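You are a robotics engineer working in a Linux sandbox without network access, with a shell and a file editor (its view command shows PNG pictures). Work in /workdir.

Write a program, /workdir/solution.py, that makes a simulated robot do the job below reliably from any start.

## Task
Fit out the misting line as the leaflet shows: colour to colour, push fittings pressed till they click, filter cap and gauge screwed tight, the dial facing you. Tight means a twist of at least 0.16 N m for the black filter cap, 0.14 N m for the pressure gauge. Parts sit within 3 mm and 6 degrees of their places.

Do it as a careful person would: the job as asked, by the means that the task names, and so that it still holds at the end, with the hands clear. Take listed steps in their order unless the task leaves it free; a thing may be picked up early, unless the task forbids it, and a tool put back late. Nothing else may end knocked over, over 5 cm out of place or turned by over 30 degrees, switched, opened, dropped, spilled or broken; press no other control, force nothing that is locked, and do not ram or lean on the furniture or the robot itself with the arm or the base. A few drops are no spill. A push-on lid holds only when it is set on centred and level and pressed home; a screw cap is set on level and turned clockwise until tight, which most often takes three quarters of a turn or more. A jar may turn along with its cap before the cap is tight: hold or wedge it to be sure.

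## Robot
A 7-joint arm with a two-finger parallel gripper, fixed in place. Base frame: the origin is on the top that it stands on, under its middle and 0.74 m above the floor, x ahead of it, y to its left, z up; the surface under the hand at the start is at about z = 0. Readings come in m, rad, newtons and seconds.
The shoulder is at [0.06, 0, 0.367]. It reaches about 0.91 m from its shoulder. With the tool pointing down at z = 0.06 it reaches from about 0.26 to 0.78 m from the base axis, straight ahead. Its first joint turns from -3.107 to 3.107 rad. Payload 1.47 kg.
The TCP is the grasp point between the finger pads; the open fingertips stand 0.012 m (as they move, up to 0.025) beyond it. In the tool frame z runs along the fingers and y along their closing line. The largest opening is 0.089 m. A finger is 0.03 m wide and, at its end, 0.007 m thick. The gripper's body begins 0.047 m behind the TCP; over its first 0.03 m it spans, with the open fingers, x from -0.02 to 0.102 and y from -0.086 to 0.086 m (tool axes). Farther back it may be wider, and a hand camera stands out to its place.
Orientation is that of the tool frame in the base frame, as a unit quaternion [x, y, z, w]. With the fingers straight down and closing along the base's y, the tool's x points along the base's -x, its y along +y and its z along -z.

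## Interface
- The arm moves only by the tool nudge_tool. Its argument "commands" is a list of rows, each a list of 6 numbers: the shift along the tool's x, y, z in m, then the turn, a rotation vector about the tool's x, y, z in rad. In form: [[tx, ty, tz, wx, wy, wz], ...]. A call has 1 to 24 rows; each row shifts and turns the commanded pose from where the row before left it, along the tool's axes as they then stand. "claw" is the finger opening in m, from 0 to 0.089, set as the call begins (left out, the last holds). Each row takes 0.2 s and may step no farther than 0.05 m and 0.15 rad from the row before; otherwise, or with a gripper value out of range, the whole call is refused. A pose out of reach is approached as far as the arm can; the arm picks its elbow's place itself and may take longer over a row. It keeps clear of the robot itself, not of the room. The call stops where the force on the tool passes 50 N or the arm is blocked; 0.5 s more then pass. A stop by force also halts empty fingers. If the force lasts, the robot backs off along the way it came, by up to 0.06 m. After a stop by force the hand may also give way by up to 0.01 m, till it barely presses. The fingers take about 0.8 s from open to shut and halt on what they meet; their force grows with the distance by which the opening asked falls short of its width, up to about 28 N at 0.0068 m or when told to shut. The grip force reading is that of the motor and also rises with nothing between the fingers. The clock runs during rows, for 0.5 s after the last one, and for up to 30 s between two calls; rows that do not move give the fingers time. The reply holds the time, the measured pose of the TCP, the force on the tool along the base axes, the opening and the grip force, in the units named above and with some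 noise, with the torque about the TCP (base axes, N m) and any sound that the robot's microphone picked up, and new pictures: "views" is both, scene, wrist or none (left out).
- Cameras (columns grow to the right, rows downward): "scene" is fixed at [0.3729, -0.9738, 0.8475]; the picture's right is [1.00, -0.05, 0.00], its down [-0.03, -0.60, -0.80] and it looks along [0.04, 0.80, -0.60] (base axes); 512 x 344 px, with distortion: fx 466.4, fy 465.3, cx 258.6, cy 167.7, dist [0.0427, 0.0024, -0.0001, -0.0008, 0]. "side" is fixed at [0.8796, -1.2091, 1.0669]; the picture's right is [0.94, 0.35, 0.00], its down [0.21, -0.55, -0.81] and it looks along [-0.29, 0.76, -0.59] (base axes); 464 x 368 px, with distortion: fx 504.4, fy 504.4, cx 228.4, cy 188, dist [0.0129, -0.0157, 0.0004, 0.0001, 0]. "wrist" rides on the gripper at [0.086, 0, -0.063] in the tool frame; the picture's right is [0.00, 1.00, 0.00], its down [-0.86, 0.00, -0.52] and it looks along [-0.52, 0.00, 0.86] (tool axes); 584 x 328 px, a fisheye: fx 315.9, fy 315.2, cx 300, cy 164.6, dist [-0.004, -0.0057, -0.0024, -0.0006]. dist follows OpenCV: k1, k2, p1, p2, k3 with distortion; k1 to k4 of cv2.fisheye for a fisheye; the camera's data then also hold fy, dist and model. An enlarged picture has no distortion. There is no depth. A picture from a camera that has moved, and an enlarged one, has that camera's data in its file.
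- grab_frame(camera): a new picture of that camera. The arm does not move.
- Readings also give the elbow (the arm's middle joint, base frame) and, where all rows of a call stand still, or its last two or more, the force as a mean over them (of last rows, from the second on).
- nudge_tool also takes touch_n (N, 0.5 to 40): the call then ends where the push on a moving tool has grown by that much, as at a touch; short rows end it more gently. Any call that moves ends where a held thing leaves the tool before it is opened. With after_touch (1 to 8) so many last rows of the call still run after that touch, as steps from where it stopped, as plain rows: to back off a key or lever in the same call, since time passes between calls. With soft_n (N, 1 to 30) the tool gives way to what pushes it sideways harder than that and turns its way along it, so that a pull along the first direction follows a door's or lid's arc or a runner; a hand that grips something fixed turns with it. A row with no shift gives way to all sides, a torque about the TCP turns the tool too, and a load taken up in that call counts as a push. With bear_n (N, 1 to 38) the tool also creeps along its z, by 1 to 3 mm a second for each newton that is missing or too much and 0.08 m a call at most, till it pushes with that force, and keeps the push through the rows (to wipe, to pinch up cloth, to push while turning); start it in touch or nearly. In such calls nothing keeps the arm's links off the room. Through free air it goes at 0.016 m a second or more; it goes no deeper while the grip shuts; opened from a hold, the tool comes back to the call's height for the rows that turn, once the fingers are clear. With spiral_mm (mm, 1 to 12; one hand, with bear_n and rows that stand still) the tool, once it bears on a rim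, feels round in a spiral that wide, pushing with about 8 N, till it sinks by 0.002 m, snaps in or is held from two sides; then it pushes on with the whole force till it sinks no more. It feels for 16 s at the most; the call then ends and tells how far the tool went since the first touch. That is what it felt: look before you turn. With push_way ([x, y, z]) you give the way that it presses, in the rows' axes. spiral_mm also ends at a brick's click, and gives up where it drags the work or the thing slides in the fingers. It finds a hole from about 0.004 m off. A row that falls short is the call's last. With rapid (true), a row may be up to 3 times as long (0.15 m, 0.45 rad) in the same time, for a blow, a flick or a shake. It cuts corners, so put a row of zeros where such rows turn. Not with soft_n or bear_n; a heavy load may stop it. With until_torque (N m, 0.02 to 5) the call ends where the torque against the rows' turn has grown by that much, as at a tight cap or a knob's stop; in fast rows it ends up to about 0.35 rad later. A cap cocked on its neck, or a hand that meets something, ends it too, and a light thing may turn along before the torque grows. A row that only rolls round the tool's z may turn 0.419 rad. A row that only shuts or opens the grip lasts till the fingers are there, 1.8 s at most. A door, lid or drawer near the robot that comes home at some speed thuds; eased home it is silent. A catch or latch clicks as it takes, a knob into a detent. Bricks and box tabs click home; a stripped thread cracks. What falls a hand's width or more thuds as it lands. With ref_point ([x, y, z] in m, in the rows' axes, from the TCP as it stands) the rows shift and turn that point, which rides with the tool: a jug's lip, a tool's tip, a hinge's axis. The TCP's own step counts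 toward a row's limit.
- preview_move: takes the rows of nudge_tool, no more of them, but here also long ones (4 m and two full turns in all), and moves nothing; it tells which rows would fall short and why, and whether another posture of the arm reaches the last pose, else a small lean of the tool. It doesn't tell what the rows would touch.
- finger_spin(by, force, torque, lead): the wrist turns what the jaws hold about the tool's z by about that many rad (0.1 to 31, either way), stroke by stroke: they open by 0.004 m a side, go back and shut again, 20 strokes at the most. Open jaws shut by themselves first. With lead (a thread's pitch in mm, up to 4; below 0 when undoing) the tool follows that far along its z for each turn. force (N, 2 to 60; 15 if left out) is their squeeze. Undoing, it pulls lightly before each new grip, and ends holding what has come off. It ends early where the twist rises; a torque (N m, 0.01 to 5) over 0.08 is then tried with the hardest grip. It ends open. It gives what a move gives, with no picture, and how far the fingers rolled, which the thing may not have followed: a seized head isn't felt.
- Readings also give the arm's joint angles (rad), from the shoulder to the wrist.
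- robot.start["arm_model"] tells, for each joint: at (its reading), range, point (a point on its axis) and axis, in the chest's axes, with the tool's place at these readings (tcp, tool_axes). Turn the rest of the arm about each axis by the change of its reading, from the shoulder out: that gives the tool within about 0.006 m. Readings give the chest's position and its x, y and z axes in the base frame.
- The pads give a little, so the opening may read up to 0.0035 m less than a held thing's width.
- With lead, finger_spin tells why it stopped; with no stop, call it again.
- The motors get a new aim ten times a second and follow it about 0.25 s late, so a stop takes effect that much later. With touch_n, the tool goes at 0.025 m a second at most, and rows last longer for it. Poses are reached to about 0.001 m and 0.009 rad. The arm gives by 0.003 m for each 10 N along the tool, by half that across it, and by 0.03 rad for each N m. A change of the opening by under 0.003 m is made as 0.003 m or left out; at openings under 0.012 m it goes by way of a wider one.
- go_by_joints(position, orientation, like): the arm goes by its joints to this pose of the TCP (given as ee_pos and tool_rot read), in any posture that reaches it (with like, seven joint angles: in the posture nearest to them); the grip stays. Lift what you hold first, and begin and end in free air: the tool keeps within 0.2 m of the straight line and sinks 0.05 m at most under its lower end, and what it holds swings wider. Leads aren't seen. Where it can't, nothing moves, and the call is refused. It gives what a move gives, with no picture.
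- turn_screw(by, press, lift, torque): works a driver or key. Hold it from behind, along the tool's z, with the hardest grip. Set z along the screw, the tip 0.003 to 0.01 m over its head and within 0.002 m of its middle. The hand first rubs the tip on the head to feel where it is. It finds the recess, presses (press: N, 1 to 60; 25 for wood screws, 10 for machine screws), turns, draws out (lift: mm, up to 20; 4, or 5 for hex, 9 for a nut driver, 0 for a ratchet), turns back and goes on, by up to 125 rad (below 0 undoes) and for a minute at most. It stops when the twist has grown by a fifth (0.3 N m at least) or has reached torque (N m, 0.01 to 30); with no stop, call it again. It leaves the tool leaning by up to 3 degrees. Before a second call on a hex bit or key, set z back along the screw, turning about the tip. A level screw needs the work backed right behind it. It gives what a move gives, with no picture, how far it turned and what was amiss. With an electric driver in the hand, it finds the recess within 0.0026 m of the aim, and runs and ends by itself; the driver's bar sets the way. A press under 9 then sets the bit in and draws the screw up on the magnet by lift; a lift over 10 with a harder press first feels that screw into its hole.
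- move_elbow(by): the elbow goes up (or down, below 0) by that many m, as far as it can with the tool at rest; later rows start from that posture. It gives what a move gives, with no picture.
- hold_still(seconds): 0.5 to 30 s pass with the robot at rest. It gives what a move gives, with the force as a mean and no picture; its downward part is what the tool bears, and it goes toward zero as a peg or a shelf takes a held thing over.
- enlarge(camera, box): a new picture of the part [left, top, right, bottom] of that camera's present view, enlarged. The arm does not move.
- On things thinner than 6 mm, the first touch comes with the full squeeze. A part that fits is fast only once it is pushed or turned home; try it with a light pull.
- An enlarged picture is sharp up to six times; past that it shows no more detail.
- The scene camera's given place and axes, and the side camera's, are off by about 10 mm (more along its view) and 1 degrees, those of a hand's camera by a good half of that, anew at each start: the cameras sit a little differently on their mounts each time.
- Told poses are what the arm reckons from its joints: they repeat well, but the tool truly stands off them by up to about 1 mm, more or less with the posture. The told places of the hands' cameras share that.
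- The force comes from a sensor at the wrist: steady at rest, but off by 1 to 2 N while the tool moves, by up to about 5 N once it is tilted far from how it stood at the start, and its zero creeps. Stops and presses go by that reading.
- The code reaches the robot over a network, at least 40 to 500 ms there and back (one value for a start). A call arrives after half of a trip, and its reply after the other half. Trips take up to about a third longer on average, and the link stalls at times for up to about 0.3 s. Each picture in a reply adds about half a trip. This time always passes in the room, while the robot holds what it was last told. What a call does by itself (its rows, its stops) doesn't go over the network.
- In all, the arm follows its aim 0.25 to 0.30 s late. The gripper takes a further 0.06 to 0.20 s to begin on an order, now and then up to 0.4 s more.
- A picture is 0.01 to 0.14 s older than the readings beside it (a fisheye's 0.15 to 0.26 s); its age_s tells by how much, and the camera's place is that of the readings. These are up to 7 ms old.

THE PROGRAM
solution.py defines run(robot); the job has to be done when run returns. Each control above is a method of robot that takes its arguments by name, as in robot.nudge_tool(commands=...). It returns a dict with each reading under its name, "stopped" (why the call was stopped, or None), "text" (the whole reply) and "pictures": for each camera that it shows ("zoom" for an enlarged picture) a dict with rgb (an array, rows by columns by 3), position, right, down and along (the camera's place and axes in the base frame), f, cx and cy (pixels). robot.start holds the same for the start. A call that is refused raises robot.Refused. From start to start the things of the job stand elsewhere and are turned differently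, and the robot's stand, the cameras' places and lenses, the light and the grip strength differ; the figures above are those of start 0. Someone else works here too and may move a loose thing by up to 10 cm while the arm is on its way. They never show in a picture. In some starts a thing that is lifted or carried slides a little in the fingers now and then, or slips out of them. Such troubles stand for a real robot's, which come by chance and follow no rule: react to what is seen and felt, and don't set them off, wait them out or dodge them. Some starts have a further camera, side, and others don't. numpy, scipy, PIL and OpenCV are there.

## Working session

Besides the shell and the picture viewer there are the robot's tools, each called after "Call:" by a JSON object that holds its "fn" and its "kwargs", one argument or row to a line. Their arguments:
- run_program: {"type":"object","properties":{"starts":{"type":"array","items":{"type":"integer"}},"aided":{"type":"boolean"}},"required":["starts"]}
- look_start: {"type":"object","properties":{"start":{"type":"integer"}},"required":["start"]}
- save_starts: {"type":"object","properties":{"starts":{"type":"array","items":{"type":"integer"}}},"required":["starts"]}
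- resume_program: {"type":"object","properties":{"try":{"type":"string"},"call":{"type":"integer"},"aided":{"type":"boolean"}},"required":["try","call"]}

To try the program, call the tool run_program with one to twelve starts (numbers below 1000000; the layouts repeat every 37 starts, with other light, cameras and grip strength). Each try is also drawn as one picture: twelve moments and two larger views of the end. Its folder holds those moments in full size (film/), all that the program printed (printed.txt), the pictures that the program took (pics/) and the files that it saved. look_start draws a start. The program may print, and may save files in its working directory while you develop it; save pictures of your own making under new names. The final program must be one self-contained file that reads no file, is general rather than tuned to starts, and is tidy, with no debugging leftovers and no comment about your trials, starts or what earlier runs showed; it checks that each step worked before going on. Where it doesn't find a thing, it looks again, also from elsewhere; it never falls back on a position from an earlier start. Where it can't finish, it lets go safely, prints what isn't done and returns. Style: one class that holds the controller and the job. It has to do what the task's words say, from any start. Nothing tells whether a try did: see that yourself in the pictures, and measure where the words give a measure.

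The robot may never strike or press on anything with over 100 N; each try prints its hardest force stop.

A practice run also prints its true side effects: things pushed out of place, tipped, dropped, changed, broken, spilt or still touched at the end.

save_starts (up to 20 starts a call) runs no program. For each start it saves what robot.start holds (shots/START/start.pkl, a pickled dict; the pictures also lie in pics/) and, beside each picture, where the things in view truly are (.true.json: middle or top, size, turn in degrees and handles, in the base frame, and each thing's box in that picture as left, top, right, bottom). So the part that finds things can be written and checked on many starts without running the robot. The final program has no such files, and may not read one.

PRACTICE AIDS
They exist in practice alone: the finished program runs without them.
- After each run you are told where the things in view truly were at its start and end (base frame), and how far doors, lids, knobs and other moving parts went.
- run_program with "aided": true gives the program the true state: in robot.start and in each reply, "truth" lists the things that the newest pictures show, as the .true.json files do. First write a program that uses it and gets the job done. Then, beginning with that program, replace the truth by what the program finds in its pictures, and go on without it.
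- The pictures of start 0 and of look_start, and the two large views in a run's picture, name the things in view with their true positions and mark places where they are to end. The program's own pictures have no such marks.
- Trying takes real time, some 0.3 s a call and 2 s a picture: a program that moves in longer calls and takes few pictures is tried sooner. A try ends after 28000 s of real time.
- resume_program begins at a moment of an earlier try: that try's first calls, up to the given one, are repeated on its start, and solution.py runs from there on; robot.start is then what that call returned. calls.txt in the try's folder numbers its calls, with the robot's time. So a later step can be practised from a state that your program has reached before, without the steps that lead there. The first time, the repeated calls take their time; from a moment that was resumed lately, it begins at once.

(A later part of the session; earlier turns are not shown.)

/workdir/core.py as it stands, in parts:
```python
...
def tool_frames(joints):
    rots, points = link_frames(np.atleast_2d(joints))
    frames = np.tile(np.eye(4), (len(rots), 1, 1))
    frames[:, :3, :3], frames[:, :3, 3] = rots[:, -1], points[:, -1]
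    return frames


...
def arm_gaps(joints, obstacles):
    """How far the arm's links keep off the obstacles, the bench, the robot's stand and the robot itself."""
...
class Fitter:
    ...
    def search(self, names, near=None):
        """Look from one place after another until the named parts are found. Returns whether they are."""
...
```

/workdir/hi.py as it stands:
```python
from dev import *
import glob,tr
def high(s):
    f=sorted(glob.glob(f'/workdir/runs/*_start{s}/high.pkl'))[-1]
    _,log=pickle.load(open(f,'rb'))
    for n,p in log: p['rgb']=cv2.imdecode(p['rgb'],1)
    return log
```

View /workdir/v/a.png

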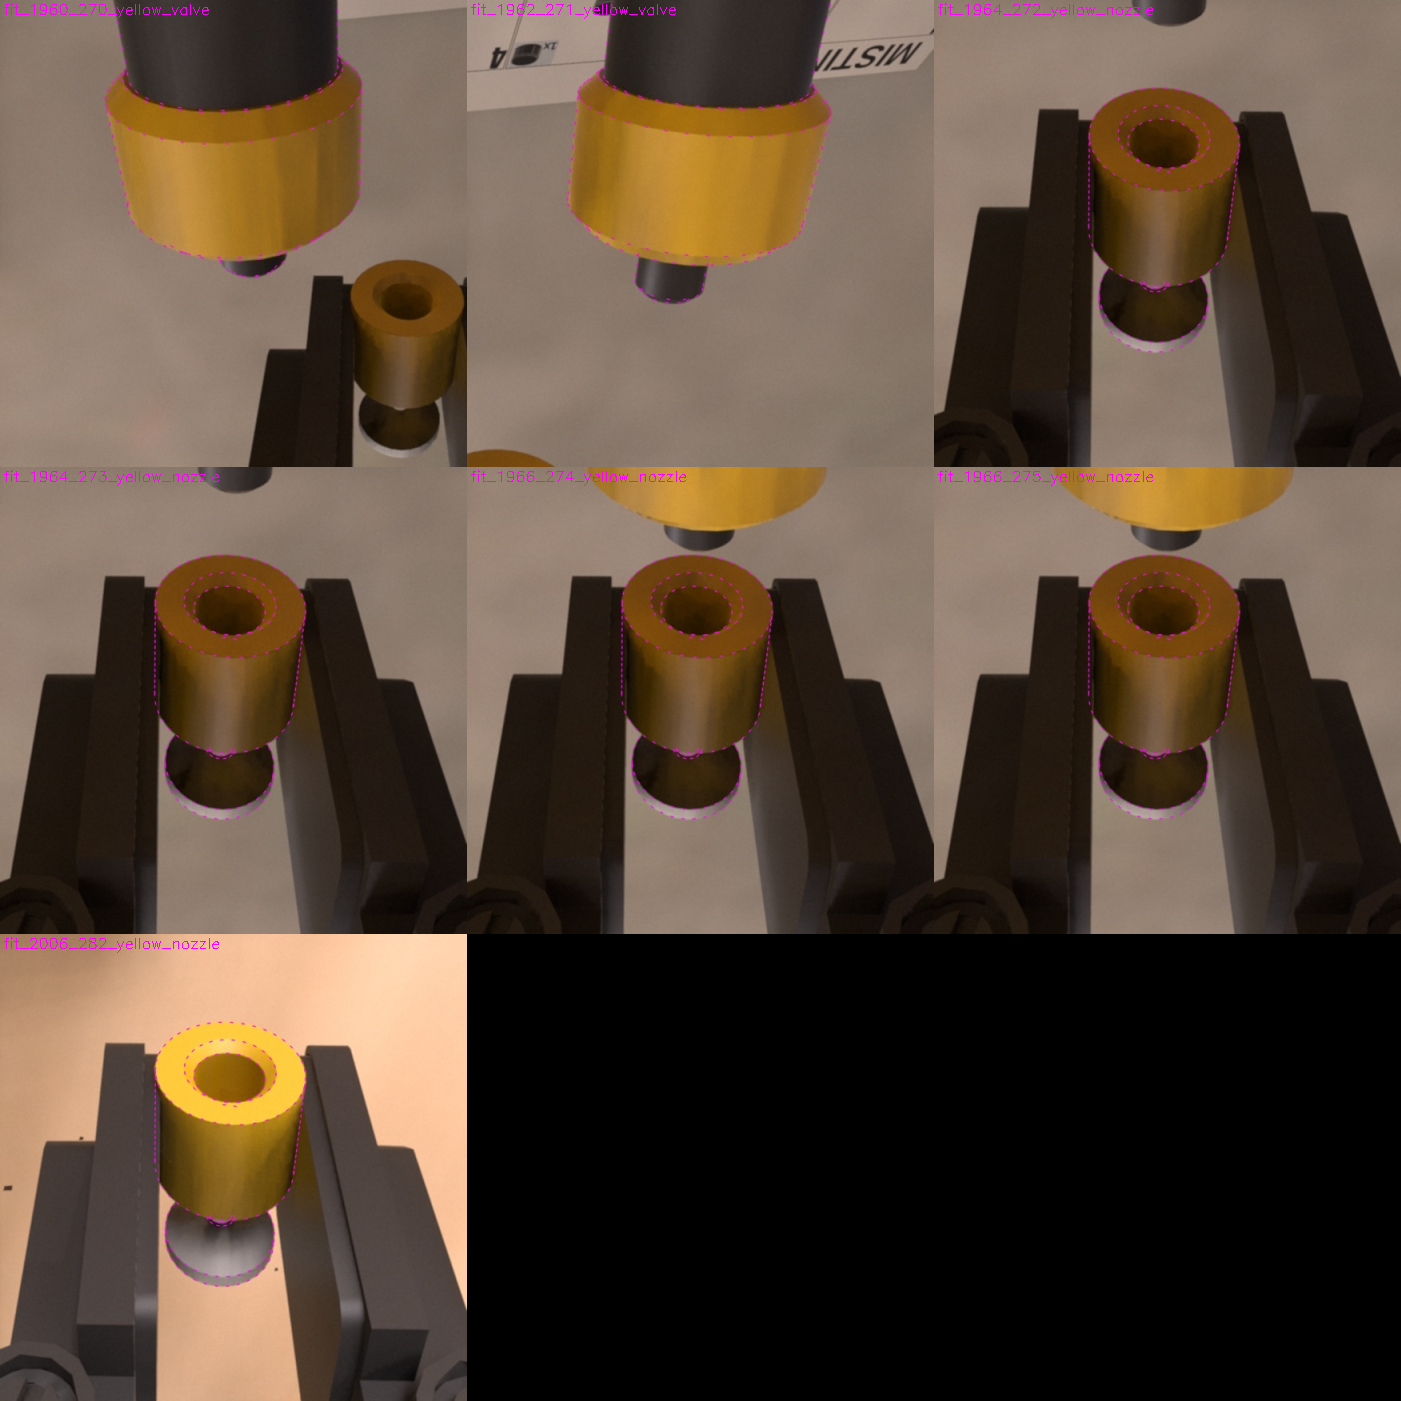

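```bash
cd /workdir && for s in 4 8 9; do echo == $s; awk '/^> fit blue nozzle/{p=1} p' runs/026_start$s/log.txt | grep -E '^(> (fit|pick|put_down|present|push|press|sight_base|search)|! |RESULT)' | sed -e 's/ [0-9.]*$//' -e 's/\(blue\|yellow\) nozzle//' | tr '\n' ';' | sed -e 's/> //g' | cut -c1-2500; echo; done
```

```text
== 4
fit ;! fetch there is no room for the fingers;! sweep it had to be slid out into the open;! fetch it had to be slid out into the open;search;pick ;present ;put_down;pick ;present ;sight_base ;push 7;press ;push 44;RESULT  True;fit ;pick ;present ;put_down;pick ;present ;put_down;! travel it has slipped out of the fingers;! put_down it has slipped out of the fingers;! set_in it has slipped out of the fingers;search;pick ;present ;sight_base ;push 7;press ;push 44;! press it has come off its base;! fasten it has come off its base;search;pick ;present ;sight_base ;push 7;! set_in it doesn't go in;present ;sight_base ;push 7;! set_in it doesn't go in;put_down;pick ;present ;put_down;pick ;present ;put_down;pick ;present ;put_down;pick ;present ;put_down;pick ;present ;put_down;pick ;present ;put_down;pick ;present ;sight_base ;push 7;! set_in it doesn't go in;present ;sight_base ;push 7;! set_in it doesn't go in;put_down;! put_down a pose is out of reach;! set_in a pose is out of reach;put_down;! put_down there is no place to put it down;! set_in there is no place to put it down;put_down;! put_down there is no place to put it down;! set_in there is no place to put it down;put_down;! put_down there is no place to put it down;! set_in there is no place to put it down;put_down;! put_down there is no place to put it down;! set_in there is no place to put it down;put_down;! put_down there is no place to put it down;! set_in there is no place to put it down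;RESULT  False;put_down;! put_down there is no place to put it down;

== 8
fit ;pick ;present ;put_down;pick ;present ;put_down;pick ;present ;sight_base ;push 7;press ;push 44;RESULT  True;fit ;pick ;present ;put_down;pick ;present ;put_down;pick ;present ;put_down;pick ;present ;put_down;pick ;present ;put_down;pick ;present ;put_down;pick ;present ;put_down;pick ;present ;put_down;pick ;present ;put_down;pick ;present ;put_down;pick ;present ;put_down;pick ;present ;put_down;pick ;present ;sight_base ;push 7;! set_in it doesn't go in;present ;sight_base ;push 7;! set_in it doesn't go in;put_down;pick ;present ;put_down;pick ;present ;put_down;pick ;present ;put_down;pick ;present ;put_down;pick ;present ;put_down;pick ;present ;put_down;pick ;present ;put_down;pick ;present ;put_down;pick ;present ;put_down;pick ;present ;put_down;pick ;present ;put_down;RESULT  False;

== 9
fit ;pick ;present ;! travel it has slipped out of the fingers;! present it has slipped out of the fingers;! set_in it has slipped out of the fingers;search;pick ;present ;put_down;pick ;present ;put_down;pick ;present ;put_down;pick ;present ;put_down;pick ;present ;put_down;pick ;present ;put_down;pick ;present ;put_down;pick ;present ;put_down;pick ;present ;put_down;pick ;present ;put_down;pick ;present ;put_down;pick ;present ;put_down;pick ;present ;put_down;pick ;present ;put_down;pick ;present ;put_down;pick ;present ;put_down;pick ;present ;put_down;pick ;present ;put_down;pick ;present ;sight_base ;push 7;press ;push 44;RESULT  True;fit ;pick ;present ;put_down;pick ;present ;sight_base ;push 7;! set_in it doesn't go in;present ;sight_base ;push 7;! set_in it doesn't go in;put_down;pick ;present ;put_down;pick ;present ;put_down;pick ;present ;put_down;pick ;present ;sight_base ;push 7;!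 set_in it doesn't go in;present ;sight_base ;push 7;! set_in it doesn't go in;put_down;pick ;present ;put_down;pick ;present ;put_down;pick ;present ;put_down;! travel it has slipped out of the fingers;! put_down it has slipped out of the fingers;! set_in it has slipped out of the fingers;search;pick ;present ;sight_base ;push 7;! set_in it doesn't go in;present ;sight_base ;push 7;! set_in it doesn't go in;put_down;pick ;present ;put_down;pick ;present ;put_down;pick ;present ;put_down;pick ;present ;put_down;pick ;present ;put_down;pick ;present ;put_down;pick ;present ;put_down;pick ;present ;put_down;pick ;present ;sight_base ;push 7;! set_in it doesn't go in;present ;sight_base ;push 7;! set_in it doesn't go in;put_down;pick ;present ;put_down;pick ;RESULT  False;put_down;
```

```bash
cd /workdir && cat t18.py t19.py t20.py t11.py; ls runs/026_start8/ck*
```

```text
import sys,pickle,time; import numpy as np
import core as C; from core import *
np.set_printoptions(precision=3,suppress=True,linewidth=160)
n,d=pickle.load(open(sys.argv[1],'rb')); name=sys.argv[2]
f=Fitter.__new__(Fitter); vars(f).update(d)
L=inverse(f.line)@f.places[name]; print('in line frame',L[:3,3]*1000,L[:3,2])
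for o,fr in f.places.items():
    if o!=name and np.linalg.norm(fr[:2,3]-f.places[name][:2,3])<0.09: print('  near',o,(inverse(f.line)@fr)[:3,3]*1000)
gs=grasps_of(name); t=time.time()
src=f.bench_table(name,gs,twins(name,f.places[name])); tgt=f.line_table(name,gs)
fam={}
for g,gr in enumerate(gs):
    e=fam.setdefault(gr.family,[0,0,np.inf,np.inf]); e[0]+=1
    if np.isfinite(src.bounds[g].min()): e[1]+=1; e[2]=min(e[2],src.best(g)[0]+gr.cost)
    e[3]=min(e[3],tgt.bounds[g].min())
for k in sorted(fam): 
    if fam[k][1]: print(k//24,np.degrees(PITCHES[k%24]).round(),np.round(fam[k],1))
print(time.time()-t)
poses=twins(name,f.places[name]); obs=f.things(name)+STAND
rows=[]
for g,gr in enumerate(gs):
    for p in np.flatnonzero(np.isfinite(src.bounds[g])):
        fr=src.frames[g,p]; frames=np.array([shift(0,0,h)@fr for h in (0,0.008,0.02,0.035)])
        sup=min(hand_gaps(frames[:1],o,BENCH,2*MM)[0] for o in (gr.opening,gr.width))
        gap=hand_gaps(frames,gr.opening,obs); own=hand_gaps(frames[1:],gr.opening,placed(SHAPES[name],poses[p][0]),2*MM).min()
        pts,mar=hand_points(round(gr.opening/MM)); dd=distance(obs,carry(frames[gap.argmin()],pts),0.02)-mar
        rows.append((min(gap.min(),sup),gr.family//24,sup,gap,own,(inverse(f.line)@fr)[:3,2],(inverse(f.line)@fr)[:3,0],pts[dd.argmin()],carry(inverse(f.line)@frames[gap.argmin()],pts[dd.argmin()])))
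rows.sort(key=lambda r:-r[0])
for r in rows[:14]: print(r[1],'sup %.1f'%(r[2]*1000),(r[3]*1000).round(1),'own %.1f'%(r[4]*1000),'z',r[5].round(1),'x',r[6].round(1),(r[7]*1000).round(),(r[8]*1000).round())
import sys,time; from ck import *; from core import *
f=load(sys.argv[1]); name=sys.argv[2]
t=time.time(); G=grasps_of(name); print(len(G),time.time()-t)
a=f.bench_table(name,G,twins(name,f.places[name])); b=f.line_table(name,G)
print('direct',cheapest(G,a,b),'pick only',cheapest(G,a),time.time()-t)
things=f.things(name)+STAND; t=time.time()
fr,ways,cost=sweeps(carry(f.places[name],hull_points(SHAPES[name])[::5]),things); print(len(fr),time.time()-t)
j,e=postures(fr,things,f.joints); print(time.time()-t)
L=inverse(f.line); print((L@f.places[name])[:3,3],(L@f.places[name])[:3,2])
for k in np.argsort(cost+e)[:6]: print('%.2f %.2f'%(cost[k],e[k]),(L@fr[k])[:3,3],(L@fr[k])[:3,2],(L@fr[k])[:3,0],L[:3,:3]@ways[k])
import sys,time; from ck import *; from core import *
f=load(sys.argv[1]); name=sys.argv[2]; L=inverse(f.line)
print((L@f.places[name])[:3,3]*1000,(L@f.places[name])[:3,2],f.places[name][:3,3])
things=f.things(name)+STAND
body=carry(f.places[name],hull_points(SHAPES[name])[::5]); print(carry(L,body).min(0)*1000,carry(L,body).max(0)*1000,distance(things,body).min())
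for o,fr in f.places.items():
    if o!=name and np.linalg.norm(fr[:2,3]-f.places[name][:2,3])<0.12: print('  near',o,(L@fr)[:3,3]*1000)
tips=hull_points(hand_shape(0)[:2]); middle=(body.min(0)+body.max(0))/2*[1,1,0]
leans = [0 * UP] + [lean * heading(side) for lean in (0.4, 0.8) for side in spaced(0, 2 * np.pi, 1.1)]
for angle in spaced(0,2*np.pi,0.27):
    ahead=heading(angle); room=distance(things,body+np.linspace(0.005,0.06,12)[:,None,None]*ahead,0.04).min(1)
    gs=[]
    for lean, quarter in itertools.product(leans, range(4)) if room.min() > -1.5 * MM else ():
            frame = aimed(lean - UP, heading(angle + quarter * np.pi / 2))
            points = carry(frame, tips)
            low = points[points[:, 2] < points[:, 2].min() + 0.012]
            back = ((body - middle) @ ahead).min() - ((low - low.mean(0)) @ ahead).max() - 3 * MM
            height = body[:, 2].min() + 2.5 * MM - low[:, 2].min()
            frame = shift(middle + back * ahead - low.mean(0) * [1, 1, 0] + height * UP) @ frame
            moves = [0 * UP, 0.02 * UP, 0.03 * ahead, 0.06 * ahead]
            gs.append(hand_gaps(np.array([shift(move) @ frame for move in moves]), 0, things).min())
    print((L[:3,:3]@ahead).round(2),'%.1f %.1f'%(room.min()*1000,room[-1]*1000),(np.sort(gs)[::-1][:4]*1000).round(1))
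from dv import *
from hi import high
import time,sys
ims=[]
for s in map(int,sys.argv[1:]):
    H=high(s);W=[p for n,p in H if n=='wide'];bal=C.white_balance([w['rgb'].astype(float) for w in W]);T=tr.truth(s)
    out=[]
    for n,p in H:
        if n not in NAMES: continue
        v=C.make_view(p,np.eye(4),bal); name=NAMES[n]; c=np.array(T[n]['centre'])+[.004,-.005,0]
        res=[]
        for cand,P in C.PARTS.items():
            if P.paint!=C.PARTS[name].paint: continue
            G=C.rest_poses(cand,0)
            pix=C.project(v,c)
            G=[C.shift(C.on_level(v,pix,m[2])-m)@g for g in G for m in [C.carry(g,C.middle_of(cand))]]
            f=C.best_fit(C.SHAPES[cand],G,v,[],0.025,C.slack_of(cand)); res.append((f.merit,cand,f))
        res.sort(key=lambda r:-r[0]); f=res[0][2]
        out.append('%s%s %.2f/%.2f z%.0f'%('' if res[0][1]==name else 'BAD ',name[:1]+name[-4:],res[0][0],res[1][0] if len(res)>1 else 0,f.frame[2,2]))
    print(s,'; '.join(out))
runs/026_start8/ck_blue_nozzle.pkl
runs/026_start8/ck_blue_riser.pkl
runs/026_start8/ck_blue_valve.pkl
runs/026_start8/ck_bung.pkl
runs/026_start8/ck_cap.pkl
runs/026_start8/ck_gauge.pkl
runs/026_start8/ck_green_riser.pkl
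runs/026_start8/ck_green_valve.pkl
runs/026_start8/ck_knob.pkl
runs/026_start8/ck_screen.pkl
runs/026_start8/ck_yellow_nozzle.pkl
runs/026_start8/ck_yellow_riser.pkl
runs/026_start8/ck_yellow_valve.pkl
```

```bash
cd /workdir && python3 lv.py 26 4 '! press it has come off' -64 0
```

```text
> look_at 0.24 0.45
#1096 J [ 575.7 -366.  180.8] F [-0.2,0.9,-0.7] op 0.0
#1097 n {[-2.4,-0.6,19.6]} [ 574.1 -366.4 161. ] F [-0.1,0.5,-0.7] op 0.0
fit yellow nozzle m0.89 [ 560.8 -387.4  0.1] [-0.00 0.00 1.  ]
> look_at 0.24 0.45
#1099 n {[1.9,0,-19.9]} [ 574. -365.9 181.1] F [-0.3,0.9,-0.6] op 0.0
#1100 J [ 577.5 -384.1 179.1] F [-0.1,0.7,-0.5] op 0.0
#1101 J [ 581.8 -401.9 181.1] F [-0.2,0.5,-0.5] op 0.0
#1102 n {[-2,-0.1,19.8]} [ 582.2 -401.1 161.3] F [-0.3,0.5,-0.6] op 0.0
fit yellow nozzle m0.94 [ 560.7 -386.9  0.1] [-0.00 0.00 1.  ]
> pick yellow nozzle
#1104 n {claw: 0.03,[still]} [ 582.2 -401.2 161.4] F [-0.26,0.74,-0.62] op32.
#1105 n {[1.9,0,-19.9]} [ 581.6 -402.1 181.6] F [-0.5,0.8,-0.8] op32.
#1106 J [ 561. -387.1 178. ] F [0.1,0.5,-0.3] op32.
#1107 n {[-0.2,0,100.1]} [ 560.9 -387.  77.9] F [0.1,0.5,-0.6] op32.
fit yellow nozzle m0.93 [ 560.8 -387.   1.1] [-0.00 0.00 1.  ]
#1110 n {t6,[-0.2,0.1,19.8]} [ 560.5 -387.4  57.9] F [-0.2,0.9,-0.4] op32.
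#1111 n {t6,[-0.1,-0.5,29.8]} [ 560.7 -386.7  28.1] F [-0.2,0.6,-0.5] op32.
#1112 n {claw: 0.0,[still]} [ 560.7 -386.7  28.3] F [-0.26,0.77,-0.58] op17.7
#1113 n {t15,[0,0,-30]} [ 560.6 -386.7  58.1] F [-0.4,0.7,-0.9] op17.7
fit yellow nozzle m0.73 [ 560.9 -386.6  31.1] [-0.00 0.00 1.  ]
> set_in yellow nozzle
> present yellow nozzle
#1115 n {[0,0,-120]} [ 560.6 -386.3 178.3] F [-0.3,0.5,-1.0] op17.7
#1116 J [ 529.4 -237.2 232.7] F [-0.2,0.5,-0.8] op17.7
#1117 J [ 437.3 -107.8 240.6] F [-0.2,0.7,-0.7] op17.7
#1118 n {[0.2,-0.4,19.9]} [ 437.9 -106.7 220.6] F [0.0,0.7,-0.8] op17.7
> sight_base yellow nozzle
#1119 n {[3.3,-24.8,0.1]} [447.8 -83.9 220.7] F [-0.4,0.4,-1.1] op17.7
fit yellow valve m0.88 [ 437.3 -107.2 136.8] [0. 0. 1.]
#1121 n {[-7,49.4,-0.1]} [ 427.9 -129.7 220.4] F [-0.2,0.9,-0.7] op17.7
fit yellow valve m0.87 [ 437.6 -106.9 137.1] [0. 0. 1.]
#1123 n {t5,[4,-24,0.9]} [ 437.7 -107.6 219.7] F [-0.4,0.7,-1.0] op17.7
fit yellow nozzle m0.79 [ 438.1 -107.2 192.7] [-0.00 -0.00 1.  ]
#1125 n {t5,[0.3,-0.2,7]} [ 438.1 -107.4 212.8] F [-0.4,0.4,-0.6] op17.7
fit yellow nozzle m0.77 [ 438.4 -107.2 185.7] [-0.00 -0.00 1.  ]
#1127 n {t5,[0,0.1,4.1]} [ 438.2 -107.7 208.9] F [-0.2,0.6,-0.6] op17.7
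#1128 n {t5,[-0.2,-0.1,3.2]} [ 438.2 -107.8 205.8] F [-0.5,0.6,-0.7] op17.7
#1129 n {t5,[-0.2,-0.2,2.6]} [ 438.3 -107.8 202.5] F [-0.2,0.8,-0.4] op17.7
> push 7 0.01
#1130 n {[still]} [ 438.4 -107.8 202.7] F [-0.45,0.69,-0.45] op17.7
#1131 n {t2,[0,0,12.8]} [ 438.8 -107.5 200.5] F [-0.7,0.7,0.2] op17.7 STOP
#1132 n {[0,0,1]} [ 438.5 -107.6 200.1] F [-0.12,0.68,1.46] op17.7
#1133 n {[0.1,0,1]} [ 438.7 -107.6 200.1] F [-1.3,0.96,4.68] op17.7
#1134 n {[-0.1,0,1]} [ 438.7 -107.6 200.1] F [-1.39,0.96,4.69] op17.7
#1135 n {[-0.1,0,1]} [ 438.8 -107.7 200.1] F [-2.31,1.56,8.34] op17.7
#1136 n {[-0.3,-0.1,-2.5]} [ 438.1 -107.  199.8] F [0.02,0.33,2.34] op17.7
#1137 n {bear_n: 14,spiral_mm: 2,[still]} [ 438.1 -107.6 197.4] F [-2.41,0.47,7.14] op17.7 {the tool went since the first touch: [-0.00,-0.00,-0.00]}
#1138 n {claw: 0.03,[still]} [ 438. -107.3 198.5] F [-0.35,0.69,-0.11] op32. {heard: thud,thud}
#1139 n {t8,[-0.1,0,-40]} [ 436.9 -106.9 234.3] F [-0.1,0.6,-1.1] op32.
> fasten yellow nozzle
> press yellow nozzle 44
> hover yellow nozzle 0.06 0
#1140 n {[0,0,-20]} [ 437.4 -106.7 254.1] F [-0.4,0.9,-0.7] op32.
#1141 J [ 437.6 -106.8 268.9] F [-0.2,0.8,-0.6] op32.
#1142 n {[-0.1,0.1,0.1]} [ 437.5 -106.7 268.7] F [-0.1,0.1,-0.6] op32.
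#1143 n {claw: 0.0,[still]} [ 437.8 -107.5 268.8] F [-0.14,0.69,-0.77] op 0.0
#1144 n {t6,[-0.2,-0.6,40.1]} [ 437.4 -106.8 228.7] F [-0.2,0.8,-0.7] op 0.0
> push 44 0.01
#1145 n {[still]} [ 437.5 -106.8 228.8] F [-0.32,0.74,-0.51] op 0.0
#1146 n {t2,[0,0,14.7]} [ 437.5 -106.9 213.9] F [-0.4,0.7,-0.7] op 0.0
#1147 n {[0,0,0.1]} [ 437.5 -106.9 213.9] F [-0.41,0.75,-0.68] op 0.0
#1148 n {[0,0,-20]} [ 437.5 -106.5 233.8] F [-0.2,0.7,-0.6] op 0.0
! press it has come off its base
```

```bash
cd /workdir && python3 lv.py 26 4 '! put_down a pose is out of reach' -44 0; python3 lv.py 26 4 '! put_down a pose is out of reach' 12 0; grep -n 'out of reach' runs/026_start4/log.txt | cut -c1-420 | head -5
```

```text
#1480 n {[-24,0.1,-0.2]} [ 425.1 -119.4 209.1] F [0.5,0.6,0.1] op17.7
! set_in it doesnt go in
> set_in yellow nozzle
> present yellow nozzle
#1481 n {[-60,0.3,-0.7]} [ 425.3 -119.5 268.8] F [0.3,0.4,0.0] op17.7
#1482 J [ 425.1 -119.6 270. ] F [0.3,0.7,-0.3] op17.7
#1483 n {[60,-0.1,1]} [ 425.2 -119.  210.2] F [0.1,0.4,0.1] op17.7
> sight_base yellow nozzle
#1484 n {[0,23,9.7]} [415.6 -95.4 209.8] F [0.3,0.5,0.4] op17.7
fit yellow valve m0.73 [ 436.8 -107.6 136.5] [0. 0. 1.]
#1486 n {[-0.6,-46.6,-0.7]} [ 449.1 -128.5 210.9] F [-0.2,0.6,0.2] op17.7
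fit yellow valve m0.71 [ 436.4 -107.6 136.5] [0. 0. 1.]
#1488 n {t5,[3.4,23.8,-11.6]} [ 423.7 -120.1 207.2] F [0.2,1.0,0.0] op17.7
fit yellow nozzle m0.50 [ 435.8 -107.9 190.9] [ 0.  -0.00 1.  ]
#1490 n {t5,[6.5,-0.1,0.4]} [ 423.7 -120.  201.3] F [0.2,0.7,0.3] op17.7
fit yellow nozzle m0.50 [ 436. -107.9 185. ] [ 0.00 -0.00 1.  ]
#1492 n {t5,[4.6,-0.2,0.3]} [ 423.8 -120.2 196.4] F [0.0,0.5,0.3] op17.7
#1493 n {t5,[2.7,0,0.3]} [ 423.7 -120.1 193.9] F [0.2,0.7,0.5] op17.7
#1494 n {t5,[2.7,-0.1,0.3]} [ 424.7 -120.1 190.5] F [0.5,0.6,0.5] op17.7
> push 7 0.01
#1495 n {[still]} [ 424.6 -120.1 190.6] F [0.33,0.7,0.39] op17.7
#1496 n {t2,[12.9,-0.1,0.1]} [ 424.8 -120.4 189. ] F [0.2,0.7,1.2] op17.7 STOP
#1497 n {[1,0,0]} [ 424.9 -120.4 188.7] F [-0.05,0.47,3.02] op17.7
#1498 n {[1,0,-0.1]} [ 425.3 -120.3 188. ] F [-0.43,0.65,5.19] op17.7
#1499 n {[1,0.1,-0.1]} [ 424.9 -120.4 188. ] F [0.27,0.64,6.52] op17.7
#1500 n {[1,0,0]} [ 425.3 -120.4 187.9] F [-1.14,0.7,9.9] op17.7
#1501 n {[-2.7,0.2,-0.2]} [ 424.8 -120.3 188. ] F [0.88,0.61,3.75] op17.7
#1502 n {bear_n: 14,spiral_mm: 2,[still]} [ 424.5 -120.3 186.9] F [0.01,1.14,8.14] op17.7 {the tool went since the first touch: [-0.00,-0.00,-0.00]}
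#1503 n {[-24,0,0]} [ 423.3 -121.1 208.4] F [0.4,0.7,0.1] op17.7
! set_in it doesnt go in
> set_in yellow nozzle
> layovers yellow nozzle
> put_down
#1504 n {[-60,0.1,-0.6]} [ 423.8 -121.6 268.3] F [-0.1,0.8,0.0] op17.7
#1505 J [ 416.9 -226.2 388.8] F [0.2,1.1,0.1] op17.7
#1506 J [ 454.3 -328.8 268. ] F [0.0,1.8,-0.1] op17.7
#1507 J [ 519.4 -408.8 180.8] F [-0.6,1.1,-0.6] op17.7
#1508 n {[-1.2,-0.4,99.4]} [ 519.7 -408.3  81.7] F [-0.5,0.7,-0.3] op17.3
fit yellow nozzle m0.29 [ 524.7 -419.6  66.4] [-0.35 0.93 -0.03]
fit yellow nozzle m0.69 [ 520. -408.  82.] [-0.28 0.80 -0.51]
#1510 n {t5,[29,0.5,59.9,1,-537,-9]} [ 523. -419.5  29.9] F [-0.3,0.9,-0.1] op16.7 {out of reach,approached as far as the arm can: row 5 (row 5: the arm is stretched; sho
#1511 n {t5,[9.6,0,10.5,3,-116,-0]} [ 523.2 -420.3  30.9] F [-0.5,0.9,0.2] op16.7 {out of reach,approached as far as the arm can: row 1 (row 1: the arm is stretched; shor
#1512 n {t5,[9.2,-0.1,11.8,0,-119,0]} [ 523.2 -420.3  30.9] F [-0.4,0.9,0.3] op16.7 {out of reach,approached as far as the arm can: row 1 (row 1: the arm is stretched; sh
! put_down a pose is out of reach
! put_down a pose is out of reach
! set_in a pose is out of reach
> set_in yellow nozzle
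> layovers yellow nozzle
> put_down
! put_down there is no place to put it down
! set_in there is no place to put it down
> set_in yellow nozzle
> layovers yellow nozzle
> put_down
! put_down there is no place to put it down
! set_in there is no place to put it down
2863:  #1510 t2463 nudge {'touch_n': 5, 'sum': [29.0, 0.5, 59.9, 0.8, -536.7, -9.3]} [ 523.  -419.5   29.9] F [-0.3, 0.9, -0.1] [-0.09, -0.06, 0.03] op 0.0167  {'out of reach, approached as far as the arm can': 'row 5 (row 5: the arm is stretched; short by 0.013 m and 0.105 rad)'}
2864:  #1511 t2464 nudge {'touch_n': 5, 'sum': [9.6, -0.0, 10.5, 2.7, -116.0, -0.1]} [ 523.2 -420.3   30.9] F [-0.5, 0.9, 0.2] [-0.11, -0.09, 0.02] op 0.0167  {'out of reach, approached as far as the arm can': 'row 1 (row 1: the arm is stretched; short by 0.014 m and 0.122 rad)'}
2865:  #1512 t2465 nudge {'touch_n': 5, 'sum': [9.2, -0.1, 11.8, 0.5, -119.2, 0.5]} [ 523.2 -420.3   30.9] F [-0.4, 0.9, 0.3] [-0.13, -0.07, 0.03] op 0.0167  {'out of reach, approached as far as the arm can': 'row 1 (row 1: the arm is stretched; short by 0.015 m and 0.122 rad)'}
2866:! put_down a pose is out of reach
2868:! set_in a pose is out of reach
```

```bash
cd /workdir && python3 lv.py 26 7 '> fit gauge' 60 0 | cut -c1-150; grep REFUSED runs/026_start7/log.txt | sed -e 's/.*\[/[/' | sort | uniq -c | sort -rn | head -12; grep REFUSED runs/026_start7/log.txt | head -2
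```

```text
> fit gauge
> fetch gauge
> examine gauge
> look_at 0.24 0.45
#230 n {[-0.1,-0.1,-40]} [258. 140. 179.8] F [0.0,-0.4,-0.3] op 0.0
#231 J [317.9 198.6 226. ] F [-0.3,-0.6,-0.2] op 0.0
#232 J [351.2 356. 355.5] F [0.0,-0.3,-0.4] op 0.0
#233 J [388.2 400. 550.5] F [-0.3,-0.6,-0.3] op 0.0
#234 J [445.8 311.9 691.7] F [-0.2,-0.4,0.0] op 0.0
#235 J [517.1 168.8 681.4] F [-0.2,-0.2,-0.2] op 0.0
#236 J [543.3 72.6 529.6] F [-0.1,-0.3,-0.4] op 0.0
#237 J [466.7 59. 340.3] F [0.1,0.0,0.2] op 0.0
#238 J [306.7 107.1 223.1] F [-0.6,-0.4,-0.1] op 0.0
#239 J [223.6 63.4 181.3] F [0.0,-0.4,-0.5] op 0.0
#240 n {[-1.7,-0.3,19.6]} [223.9 63.3 162. ] F [-0.1,-0.5,-0.3] op 0.0
fit gauge m0.89 [257.1 108.  25.2] [-0.78 -0.56 -0.26]
> look_at 0.24 0.45
#242 n {[1.9,0,-19.9]} [224.  63.1 182.2] F [-0.2,0.2,-0.5] op 0.0
#243 J [404.  32.5 257.8] F [-0.1,-0.3,-0.3] op 0.0
#244 J [510.9 78. 400.6] F [-0.5,-0.5,0.4] op 0.0
#245 J [513.2 190.5 505. ] F [0.1,-0.5,-0.6] op 0.0
#246 J [440.4 307. 494. ] F [0.3,-0.6,0.0] op 0.0
#247 J [341.9 346.2 380.1] F [0.0,-0.4,-0.7] op 0.0
#248 J [254. 266.4 248.8] F [0.0,-0.5,-0.6] op 0.0
#249 J [208.9 102.8 181.8] F [0.0,-0.2,0.1] op 0.0
#250 n {[-2.2,-0.3,19.7]} [208.7 102. 162.6] F [0.0,0.0,-0.4] op 0.0
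fit gauge m0.83 [257.2 108.3 25.3] [-0.78 -0.56 -0.25]
> layovers gauge
! fetch there is no room for the fingers
> fetch gauge
> examine gauge
> look_at 0.24 0.45
#252 n {[1.9,0,-19.9]} [209.4 102.3 182. ] F [-0.2,0.1,-0.4] op 0.0
#253 J [209.4 102.3 182. ] F [-0.5,0.0,-0.2] op 0.0
#254 n {[-1.5,-0.1,19.9]} [208.9 102.9 161.9] F [-0.5,-0.4,-0.2] op 0.0
fit gauge m0.82 [257.5 108.3 25.2] [-0.78 -0.56 -0.25]
fit gauge m0.85 [256.7 108.8 27.2] [-0.78 -0.56 -0.26]
> look_at 0.24 0.45
#256 n {[1.9,0,-19.9]} [208.9 102.6 181.8] F [-0.5,-0.3,-0.3] op 0.0
#257 J [253.8 266.6 249.5] F [-0.3,-0.3,-0.1] op 0.0
#258 J [339.1 347.9 382.7] F [0.2,-0.6,-0.4] op 0.0
#259 J [435.8 310.4 499. ] F [0.6,-0.5,-0.4] op 0.0
#260 J [509. 194.9 511.4] F [-0.5,-0.1,0.0] op 0.0
#261 J [510.1 83.2 405.9] F [-0.7,-0.3,0.0] op 0.0
#262 J [406.4 37.6 260.6] F [0.1,-0.4,-0.4] op 0.0
#263 J [224.8 64.4 182.3] F [0.2,0.0,-0.4] op 0.0
#264 n {[-1.7,0,19.9]} [224.6 64.4 162.1] F [0.1,-0.4,-0.1] op 0.0
fit gauge m0.87 [257.2 108.  25.7] [-0.78 -0.56 -0.26]
> layovers gauge
> sweep gauge
#266 n {[1.9,0,-19.9]} [225.1 64.7 182.5] F [0.0,0.0,-0.4] op 0.0
#267 J [305.9 95. 157.4] F [-0.2,-0.1,0.0] op 0.0
REFUSED go_by_joints it found no way there; nothing moved [ 0.41 -0.25 0.19 3.15 1.56 0.36 -1.48]
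REFUSED go_by_joints it found no way there; nothing moved [ 0.77 -0.3 -0.13 3.06 1.78 0.07 -1.1 ]
#268 J [301.1 103.9 147.8] F [0.0,-0.2,0.1] op 0.0
REFUSED go_by_joints it found no way there; nothing moved [ 0.77 -0.3 -0.13 3.06 1.78 0.07 -1.1 ]
#269 J [295.5 107.2 140.5] F [-0.7,0.2,-0.3] op 0.0
REFUSED go_by_joints it found no way there; nothing moved [ 0.77 -0.3 -0.13 3.06 1.78 0.07 -1.1 ]
#270 J [315.1 212.5 287.4] F [-0.3,-0.7,-0.3] op 0.0
#271 J [272.1 102.4 309.2] F [-0.3,0.0,-0.3] op 0.0
     21 [ 0.06 -0.29  0.56  3.15  1.6   0.46 -1.48]
     12 [ 0.41 -0.25  0.19  3.15  1.56  0.36 -1.48]
     11 [-0.05 -0.28  0.62  3.08  0.89  0.26 -1.15]
      7 [ 0.06 -0.28  0.56  3.15  1.6   0.46 -1.48]
      6 [ 0.41 -0.25  0.19  3.15  1.56  0.36 -1.47]
      4 [-0.28 -1.31 -0.34  3.   -0.22  1.72 -0.84]
      4 [ 0.41 -0.26  0.19  3.15  1.55  0.36 -1.47]
      4 [ 0.3  -0.75  0.    3.08  1.94 -0.22 -1.72]
      3 [-0.01 -0.45  0.48  3.07  1.3   0.62 -1.4 ]
      3 [ 0.77 -0.3  -0.13  3.06  1.78  0.07 -1.1 ]
      3 [ 0.46 -0.9   0.66  3.01  1.7   1.63 -1.12]
      3 [ 0.4  -0.25  0.19  3.15  1.56  0.36 -1.47]
   REFUSED go_by_joints it found no way there; nothing moved [-0.61 -0.41  1.02  2.37 -1.47 -0.33  0.61]
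   REFUSED go_by_joints it found no way there; nothing moved [-0.61 -0.41  1.02  2.37 -1.47 -0.33  0.61]
```

```bash
cd /workdir && cat > t22.py <<'E'
import re,glob,numpy as np, core as C
np.set_printoptions(precision=2,suppress=True,linewidth=160)
ok=[];bad=[]
for p in glob.glob('runs/0[12]*/log.txt'):
    last=None
    for l in open(p):
        m=re.search(r"go_by \{'q': \[(.*?)\]",l)
        if m: last=np.array([float(x) for x in m[1].split(',')]); ok.append(last)
        m=re.search(r"REFUSED go_by_joints (.*?)\[(.*?)\]",l)
        if m: bad.append((p,m[1][:30],np.array([float(x) for x in m[2].split()]),last))
ok=np.array(ok); print(len(ok),ok.min(0),ok.max(0)); print(np.sort(ok[:,3])[::-1][:60])
seen=set()
for p,w,q,last in bad:
    k=(p,tuple(q.round(1)))
    if k in seen: continue
    seen.add(k)
    if q[3]<2.97: print(p[5:17],w[:14],q,'%.3f'%C.arm_gaps(q[None],[])[0],'from',last, C.tool_frames(q)[0][:3,3])
print(len(seen))
E
python3 t22.py | head -70
```

```text
3350 [-2.91 -1.5  -2.14  0.7  -2.91 -1.38 -2.65] [2.4  1.14 2.33 3.08 3.   2.25 2.9 ]
[3.08 3.08 3.08 3.08 3.08 3.08 3.08 3.08 3.08 3.08 3.08 3.08 3.08 3.08 3.08 3.07 3.07 3.07 3.07 3.07 3.07 3.07 3.07 3.06 3.06 3.06 3.06 3.06 3.06 3.05 3.05
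 3.05 3.05 3.05 3.05 3.04 3.04 3.04 3.04 3.04 3.04 3.04 3.04 3.04 3.04 3.04 3.03 3.03 3.03 3.03 3.03 3.03 3.03 3.03 3.02 3.02 3.02 3.02 3.02 3.02]
023_start0/l it found no wa [-0.59 -0.4   0.63  1.7  -1.63 -0.4   0.72] 0.036 from [ 0.18 -0.4   0.34  1.89 -0.93  0.16  0.01] [0.53 0.27 0.78]
026_start9/l it found no wa [ 0.34 -0.34  0.56  2.    2.13 -0.27  0.97] 0.037 from [ 0.43 -0.32  0.5   1.97  1.37  0.4   1.66] [0.45 0.35 0.61]
026_start9/l it found no wa [ 0.2  -0.02  0.93  2.54  2.15 -0.23  1.38] 0.037 from [ 0.46 -0.2   0.68  2.56  1.43  0.11  1.41] [0.32 0.3  0.2 ]
025_start2/l it found no wa [ 0.81 -0.18 -0.72  2.65 -2.1  -0.09  1.3 ] 0.037 from [ 1.09 -0.3  -0.66  2.65 -1.27  0.5   2.  ] [0.42 0.14 0.22]
025_start2/l it found no wa [ 0.5  -0.52 -0.95  2.57  1.82 -0.53  0.32] 0.037 from [ 0.18 -0.46 -0.65  2.62  1.21 -0.1   0.58] [ 0.35 -0.3   0.29]
024_start3/l it found no wa [-1.33 -0.33  0.79  2.34 -1.85 -0.48  0.26] 0.037 from [-1.04 -0.03  0.28  2.08 -1.26  0.03  0.84] [ 0.54 -0.09  0.38]
024_start3/l it found no wa [-1.25 -0.47  0.88  2.67 -1.54 -0.37  0.23] 0.037 from [-0.61 -0.33  0.43  2.69 -0.76  0.12  0.11] [ 0.48 -0.04  0.28]
025_start5/l it found no wa [ 0.03  0.09 -0.58  2.4  -2.21 -0.24  1.02] 0.037 from [-0.44  0.23 -0.42  2.13 -1.52  0.24  1.42] [ 0.47 -0.14  0.21]
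025_start5/l it found no wa [ 1.06 -0.08 -0.78  2.47  2.01 -0.57 -0.74] 0.037 from [ 1.62  0.17 -1.32  2.66  1.32 -0.12 -0.12] [ 0.46 -0.06  0.27]
025_start5/l it found no wa [ 0.73  0.02 -1.58  1.75 -0.08  0.73 -0.01] 0.036 from [ 0.48 -0.14 -2.02  1.44  0.05  0.22  0.73] [ 0.46 -0.47  0.53]
023_start2/l it found no wa [ 0.82 -0.19 -0.73  2.66 -2.1  -0.09  1.31] 0.037 from [ 1.1  -0.31 -0.67  2.65 -1.29  0.5   2.  ] [0.42 0.14 0.22]
025_start6/l it found no wa [-0.43 -0.33  1.01  2.39 -1.6  -0.31  0.55] 0.036 from [ 0.23 -0.08  0.65  2.25 -0.84  0.27  1.15] [0.4  0.38 0.35]
025_start6/l it found no wa [-0.63 -0.37  1.04  2.37 -1.44 -0.36 -0.12] 0.030 from [-0.04 -0.23  0.58  2.37 -0.71  0.13 -0.26] [0.46 0.34 0.38]
026_start4/l it found no wa [-1.01 -0.3   0.82  2.36 -1.85 -0.43 -0.46] 0.037 from [-0.81 -0.01  0.44  2.08 -1.22  0.07 -0.65] [0.54 0.07 0.36]
026_start4/l it found no wa [ 1.41 -0.45 -0.82  2.71  1.58 -0.33  0.42] 0.037 from [ 0.88 -0.32 -0.34  2.72  0.81  0.15  0.58] [0.45 0.13 0.26]
026_start7/l it found no wa [-0.61 -0.41  1.02  2.37 -1.47 -0.33  0.61] 0.019 from [-0.07 -0.31  0.61  2.37 -0.7   0.23  1.14] [0.46 0.34 0.39]
025_start7/l it found no wa [-0.59 -0.43  1.02  2.47 -1.51 -0.29  0.65] 0.012 from [-0.06 -0.33  0.61  2.47 -0.71  0.25  1.42] [0.45 0.31 0.34]
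023_start3/l it found no wa [ 1.22 -0.55 -0.83  2.58  1.82 -0.57  0.73] 0.037 from [ 0.9  -0.42 -0.57  2.56  1.26 -0.12  1.2 ] [0.47 0.   0.31]
020_start0/l it found no wa [-0.57  0.03  0.98  2.38  2.24 -0.27  0.47] 0.037 from [-0.47 -0.09  0.84  2.34  1.57  0.12  0.06] [0.5  0.07 0.24]
021_start0/l it found no wa [-0.53  0.01  0.94  2.37  2.11 -0.19  0.39] 0.037 from [-0.42 -0.08  0.79  2.33  1.57  0.11  0.05] [0.52 0.09 0.26]
021_start0/l it found no wa [-0.55  0.03  0.96  2.38  2.24 -0.27  0.47] 0.037 from [-0.42 -0.08  0.79  2.33  1.57  0.11  0.05] [0.5  0.07 0.24]
021_start0/l it found no wa [-0.57  0.07  1.    2.39  2.44 -0.39  0.59] 0.037 from [-0.42 -0.08  0.79  2.33  1.57  0.11  0.05] [0.45 0.07 0.21]
021_start0/l it found no wa [-0.62  0.13  1.06  2.41  2.78 -0.58  0.8 ] 0.037 from [-0.42 -0.08  0.79  2.33  1.57  0.11  0.05] [0.35 0.08 0.18]
021_start0/l it found no wa [-0.47  0.03  0.96  2.38  2.24 -0.27  0.47] 0.037 from [-0.42 -0.08  0.79  2.33  1.57  0.11  0.05] [0.49 0.11 0.24]
021_start0/l it found no wa [-0.55 -0.09  0.96  2.38  2.24 -0.27  0.47] 0.037 from [-0.42 -0.08  0.79  2.33  1.57  0.11  0.05] [0.51 0.07 0.28]
021_start0/l it found no wa [-0.55  0.03  0.84  2.38  2.24 -0.27  0.47] 0.037 from [-0.42 -0.08  0.79  2.33  1.57  0.11  0.05] [0.5  0.02 0.24]
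021_start0/l it found no wa [-0.55  0.03  0.96  2.34  2.24 -0.27  0.47] 0.037 from [-0.42 -0.08  0.79  2.33  1.57  0.11  0.05] [0.51 0.08 0.25]
021_start0/l it found no wa [-0.55  0.03  0.96  2.38  2.24 -0.27  0.06] 0.037 from [-0.5  -0.09  0.86  2.34  1.56  0.12  0.07] [0.5  0.07 0.24]
025_start0/l it found no wa [-0.52 -0.35  1.03  2.4  -1.46 -0.34 -0.1 ] 0.032 from [ 0.21 -0.13  0.52  2.33 -0.74  0.16 -0.23] [0.42 0.37 0.36]
025_start0/l it found no wa [ 0.65  0.13 -0.41  2.28 -1.95 -0.43  0.29] 0.037 from [ 0.36 -0.    0.01  2.25 -1.13 -0.    0.23] [0.47 0.26 0.26]
024_start0/l it found no wa [ 0.08  0.    0.58  1.79 -1.4  -0.57  0.1 ] 0.037 from [ 0.55  0.05  0.26  2.09 -0.69  0.04 -0.14] [0.39 0.51 0.66]
024_start0/l it found no wa [ 0.65  0.14 -0.41  2.27 -1.96 -0.43  0.3 ] 0.037 from [ 0.37  0.    0.01  2.24 -1.16  0.    0.25] [0.47 0.26 0.26]
025_start3/l it found no wa [ 1.23 -0.53 -0.84  2.57  1.83 -0.56  0.65] 0.037 from [ 0.91 -0.41 -0.58  2.56  1.2  -0.12  1.13] [0.47 0.01 0.31]
025_start3/l it found no wa [-0.77  0.05  0.68  2.38  2.16 -0.21  1.2 ] 0.037 from [-0.16 -0.01  0.11  2.4   1.43  0.05  1.25] [ 0.49 -0.14  0.23]
025_start4/l it found no wa [-1.   -0.3   0.81  2.37 -1.85 -0.42 -0.46] 0.037 from [-0.81 -0.01  0.44  2.08 -1.23  0.07 -0.63] [0.54 0.07 0.36]
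025_start4/l it found no wa [ 1.46 -0.35 -0.91  2.68  1.92 -0.38  0.4 ] 0.037 from [ 1.11 -0.3  -0.57  2.7   1.25 -0.05  0.55] [0.41 0.09 0.22]
106
```

```bash
cd /workdir && python3 t18.py runs/026_start7/ck_gauge.pkl gauge; ls runs/026_start7/ | grep -v fit_ | head -30; ls runs/026_start7/fit_02[45]*
```

```text
in line frame [-173.718  -24.533   24.84 ] [-0.159 -0.953 -0.257]
  near bowl [-195.    0.    0.]
  near tap [-130.    0.    0.]
  near screen [-195.    0.   22.]
  near cap [-195.    0.   63.]
0 -150.0 [123.  18.  inf  inf]
0 -135.0 [123.  24.  inf  inf]
0 -120.0 [126.  45.  inf  inf]
0 105.0 [126.  84.  inf  inf]
0 120.0 [126.  45.  inf  inf]
0 135.0 [123.  24.  inf  inf]
0 150.0 [123.  18.  inf  inf]
1 -150.0 [75. 42. inf inf]
1 -135.0 [54. 36. inf inf]
1 -120.0 [45. 39. inf inf]
1 -105.0 [45. 45. inf inf]
1 -90.0 [45.  45.   inf  3.2]
1 90.0 [45.  45.   inf  3.6]
1 105.0 [45. 45. inf inf]
1 120.0 [45. 39. inf inf]
1 135.0 [54. 36. inf inf]
1 150.0 [75. 42. inf inf]
2 -135.0 [18.  6. inf inf]
2 -120.0 [39. 15. inf inf]
2 120.0 [39.  3. inf inf]
3 -150.0 [63. 18. inf inf]
3 -135.0 [108.  24.  inf  inf]
3 -105.0 [126.  84.  inf  inf]
3 105.0 [126.  54.  inf  inf]
3 120.0 [123.  15.  inf  inf]
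3 135.0 [108.   9.  inf  inf]
3 150.0 [63.  6. inf inf]
4 -150.0 [63.  6. inf inf]
4 -135.0 [108.   9.  inf  inf]
4 -120.0 [123.  15.  inf  inf]
4 105.0 [126.   84.    4.3   inf]
4 120.0 [123.  45.  inf  inf]
4 135.0 [108.  24.  inf  inf]
4 150.0 [63. 18. inf inf]
5 -120.0 [39.  3. inf inf]
5 120.0 [39. 15. inf inf]
5 135.0 [18.  6. inf inf]
4.734280824661255
4 sup 2.0 [ 1.4  3.8  5.1 12.6] own 2.0 z [ 0.1  0.  -1. ] x [ 0.2 -1.   0. ] [105.  14. -69.] [-176. -173.   98.]
4 sup 2.0 [ 1.4  3.8  5.8 12.6] own 1.6 z [ 0.1  0.  -1. ] x [ 0.2 -1.   0. ] [105.  14. -69.] [-176. -173.   98.]
4 sup 2.0 [ 1.4  4.4  5.6 12.6] own 2.0 z [ 0.1  0.  -1. ] x [ 0.2 -1.   0. ] [105.  14. -69.] [-176. -173.   99.]
4 sup 2.0 [ 1.4  4.4  6.2 13.7] own 1.6 z [ 0.1  0.  -1. ] x [ 0.2 -1.   0. ] [105.  14. -69.] [-176. -173.   99.]
4 sup 2.0 [1.3 2.3 4.1 9.9] own 2.0 z [ 0.1  0.  -1. ] x [ 0.2 -1.   0. ] [105.  14. -69.] [-176. -173.  101.]
4 sup 2.0 [ 1.3  4.4  5.7 12.7] own 2.0 z [ 0.1  0.  -1. ] x [ 0.2 -1.   0. ] [105.  14. -69.] [-176. -173.  101.]
4 sup 2.0 [ 1.3  4.4  6.7 14. ] own 1.6 z [ 0.1  0.  -1. ] x [ 0.2 -1.   0. ] [105.  14. -69.] [-176. -173.  101.]
4 sup 2.0 [1.3 2.4 3.6 9.6] own 2.0 z [ 0.1  0.  -1. ] x [ 0.2 -1.   0. ] [-16. -34.  21.] [-153.  -43.   12.]
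4 sup 2.0 [ 1.3  4.4  6.  11.9] own 2.0 z [ 0.1  0.  -1. ] x [ 0.2 -1.   0. ] [-16. -31.  21.] [-157.  -40.   13.]
4 sup 2.0 [ 1.2  5.2  7.  13.4] own 2.0 z [ 0.1  0.  -1. ] x [ 0.2 -1.   0. ] [-14. -29.  21.] [-159.  -40.   13.]
4 sup 2.0 [1.  2.5 3.3 9.5] own 2.0 z [ 0.1  0.  -1. ] x [ 0.2 -1.   0. ] [-16. -36.  19.] [-151.  -43.   12.]
4 sup 2.0 [0.8 2.5 3.4 9.6] own 2.0 z [ 0.1  0.  -1. ] x [ 0.2 -1.   0. ] [110.  14. -77.] [-175. -178.  104.]
4 sup 2.0 [ 0.8  2.6  4.8 11.2] own 2.0 z [ 0.1  0.  -1. ] x [ 0.2 -1.   0. ] [110.  14. -77.] [-175. -178.  104.]
4 sup 2.0 [ 0.8  2.6  5.7 11.2] own 1.6 z [ 0.1  0.  -1. ] x [ 0.2 -1.   0. ] [110.  14. -77.] [-175. -178.  104.]
calls.txt
ck_cap.pkl
ck_gauge.pkl
ck_screen.pkl
film
film.png
log.txt
pics
printed.txt
solution.py
runs/026_start7/fit_0241_079_gauge.jpg
runs/026_start7/fit_0251_080_gauge.jpg
runs/026_start7/fit_0255_081_gauge.jpg
runs/026_start7/fit_0255_082_gauge.jpg
```

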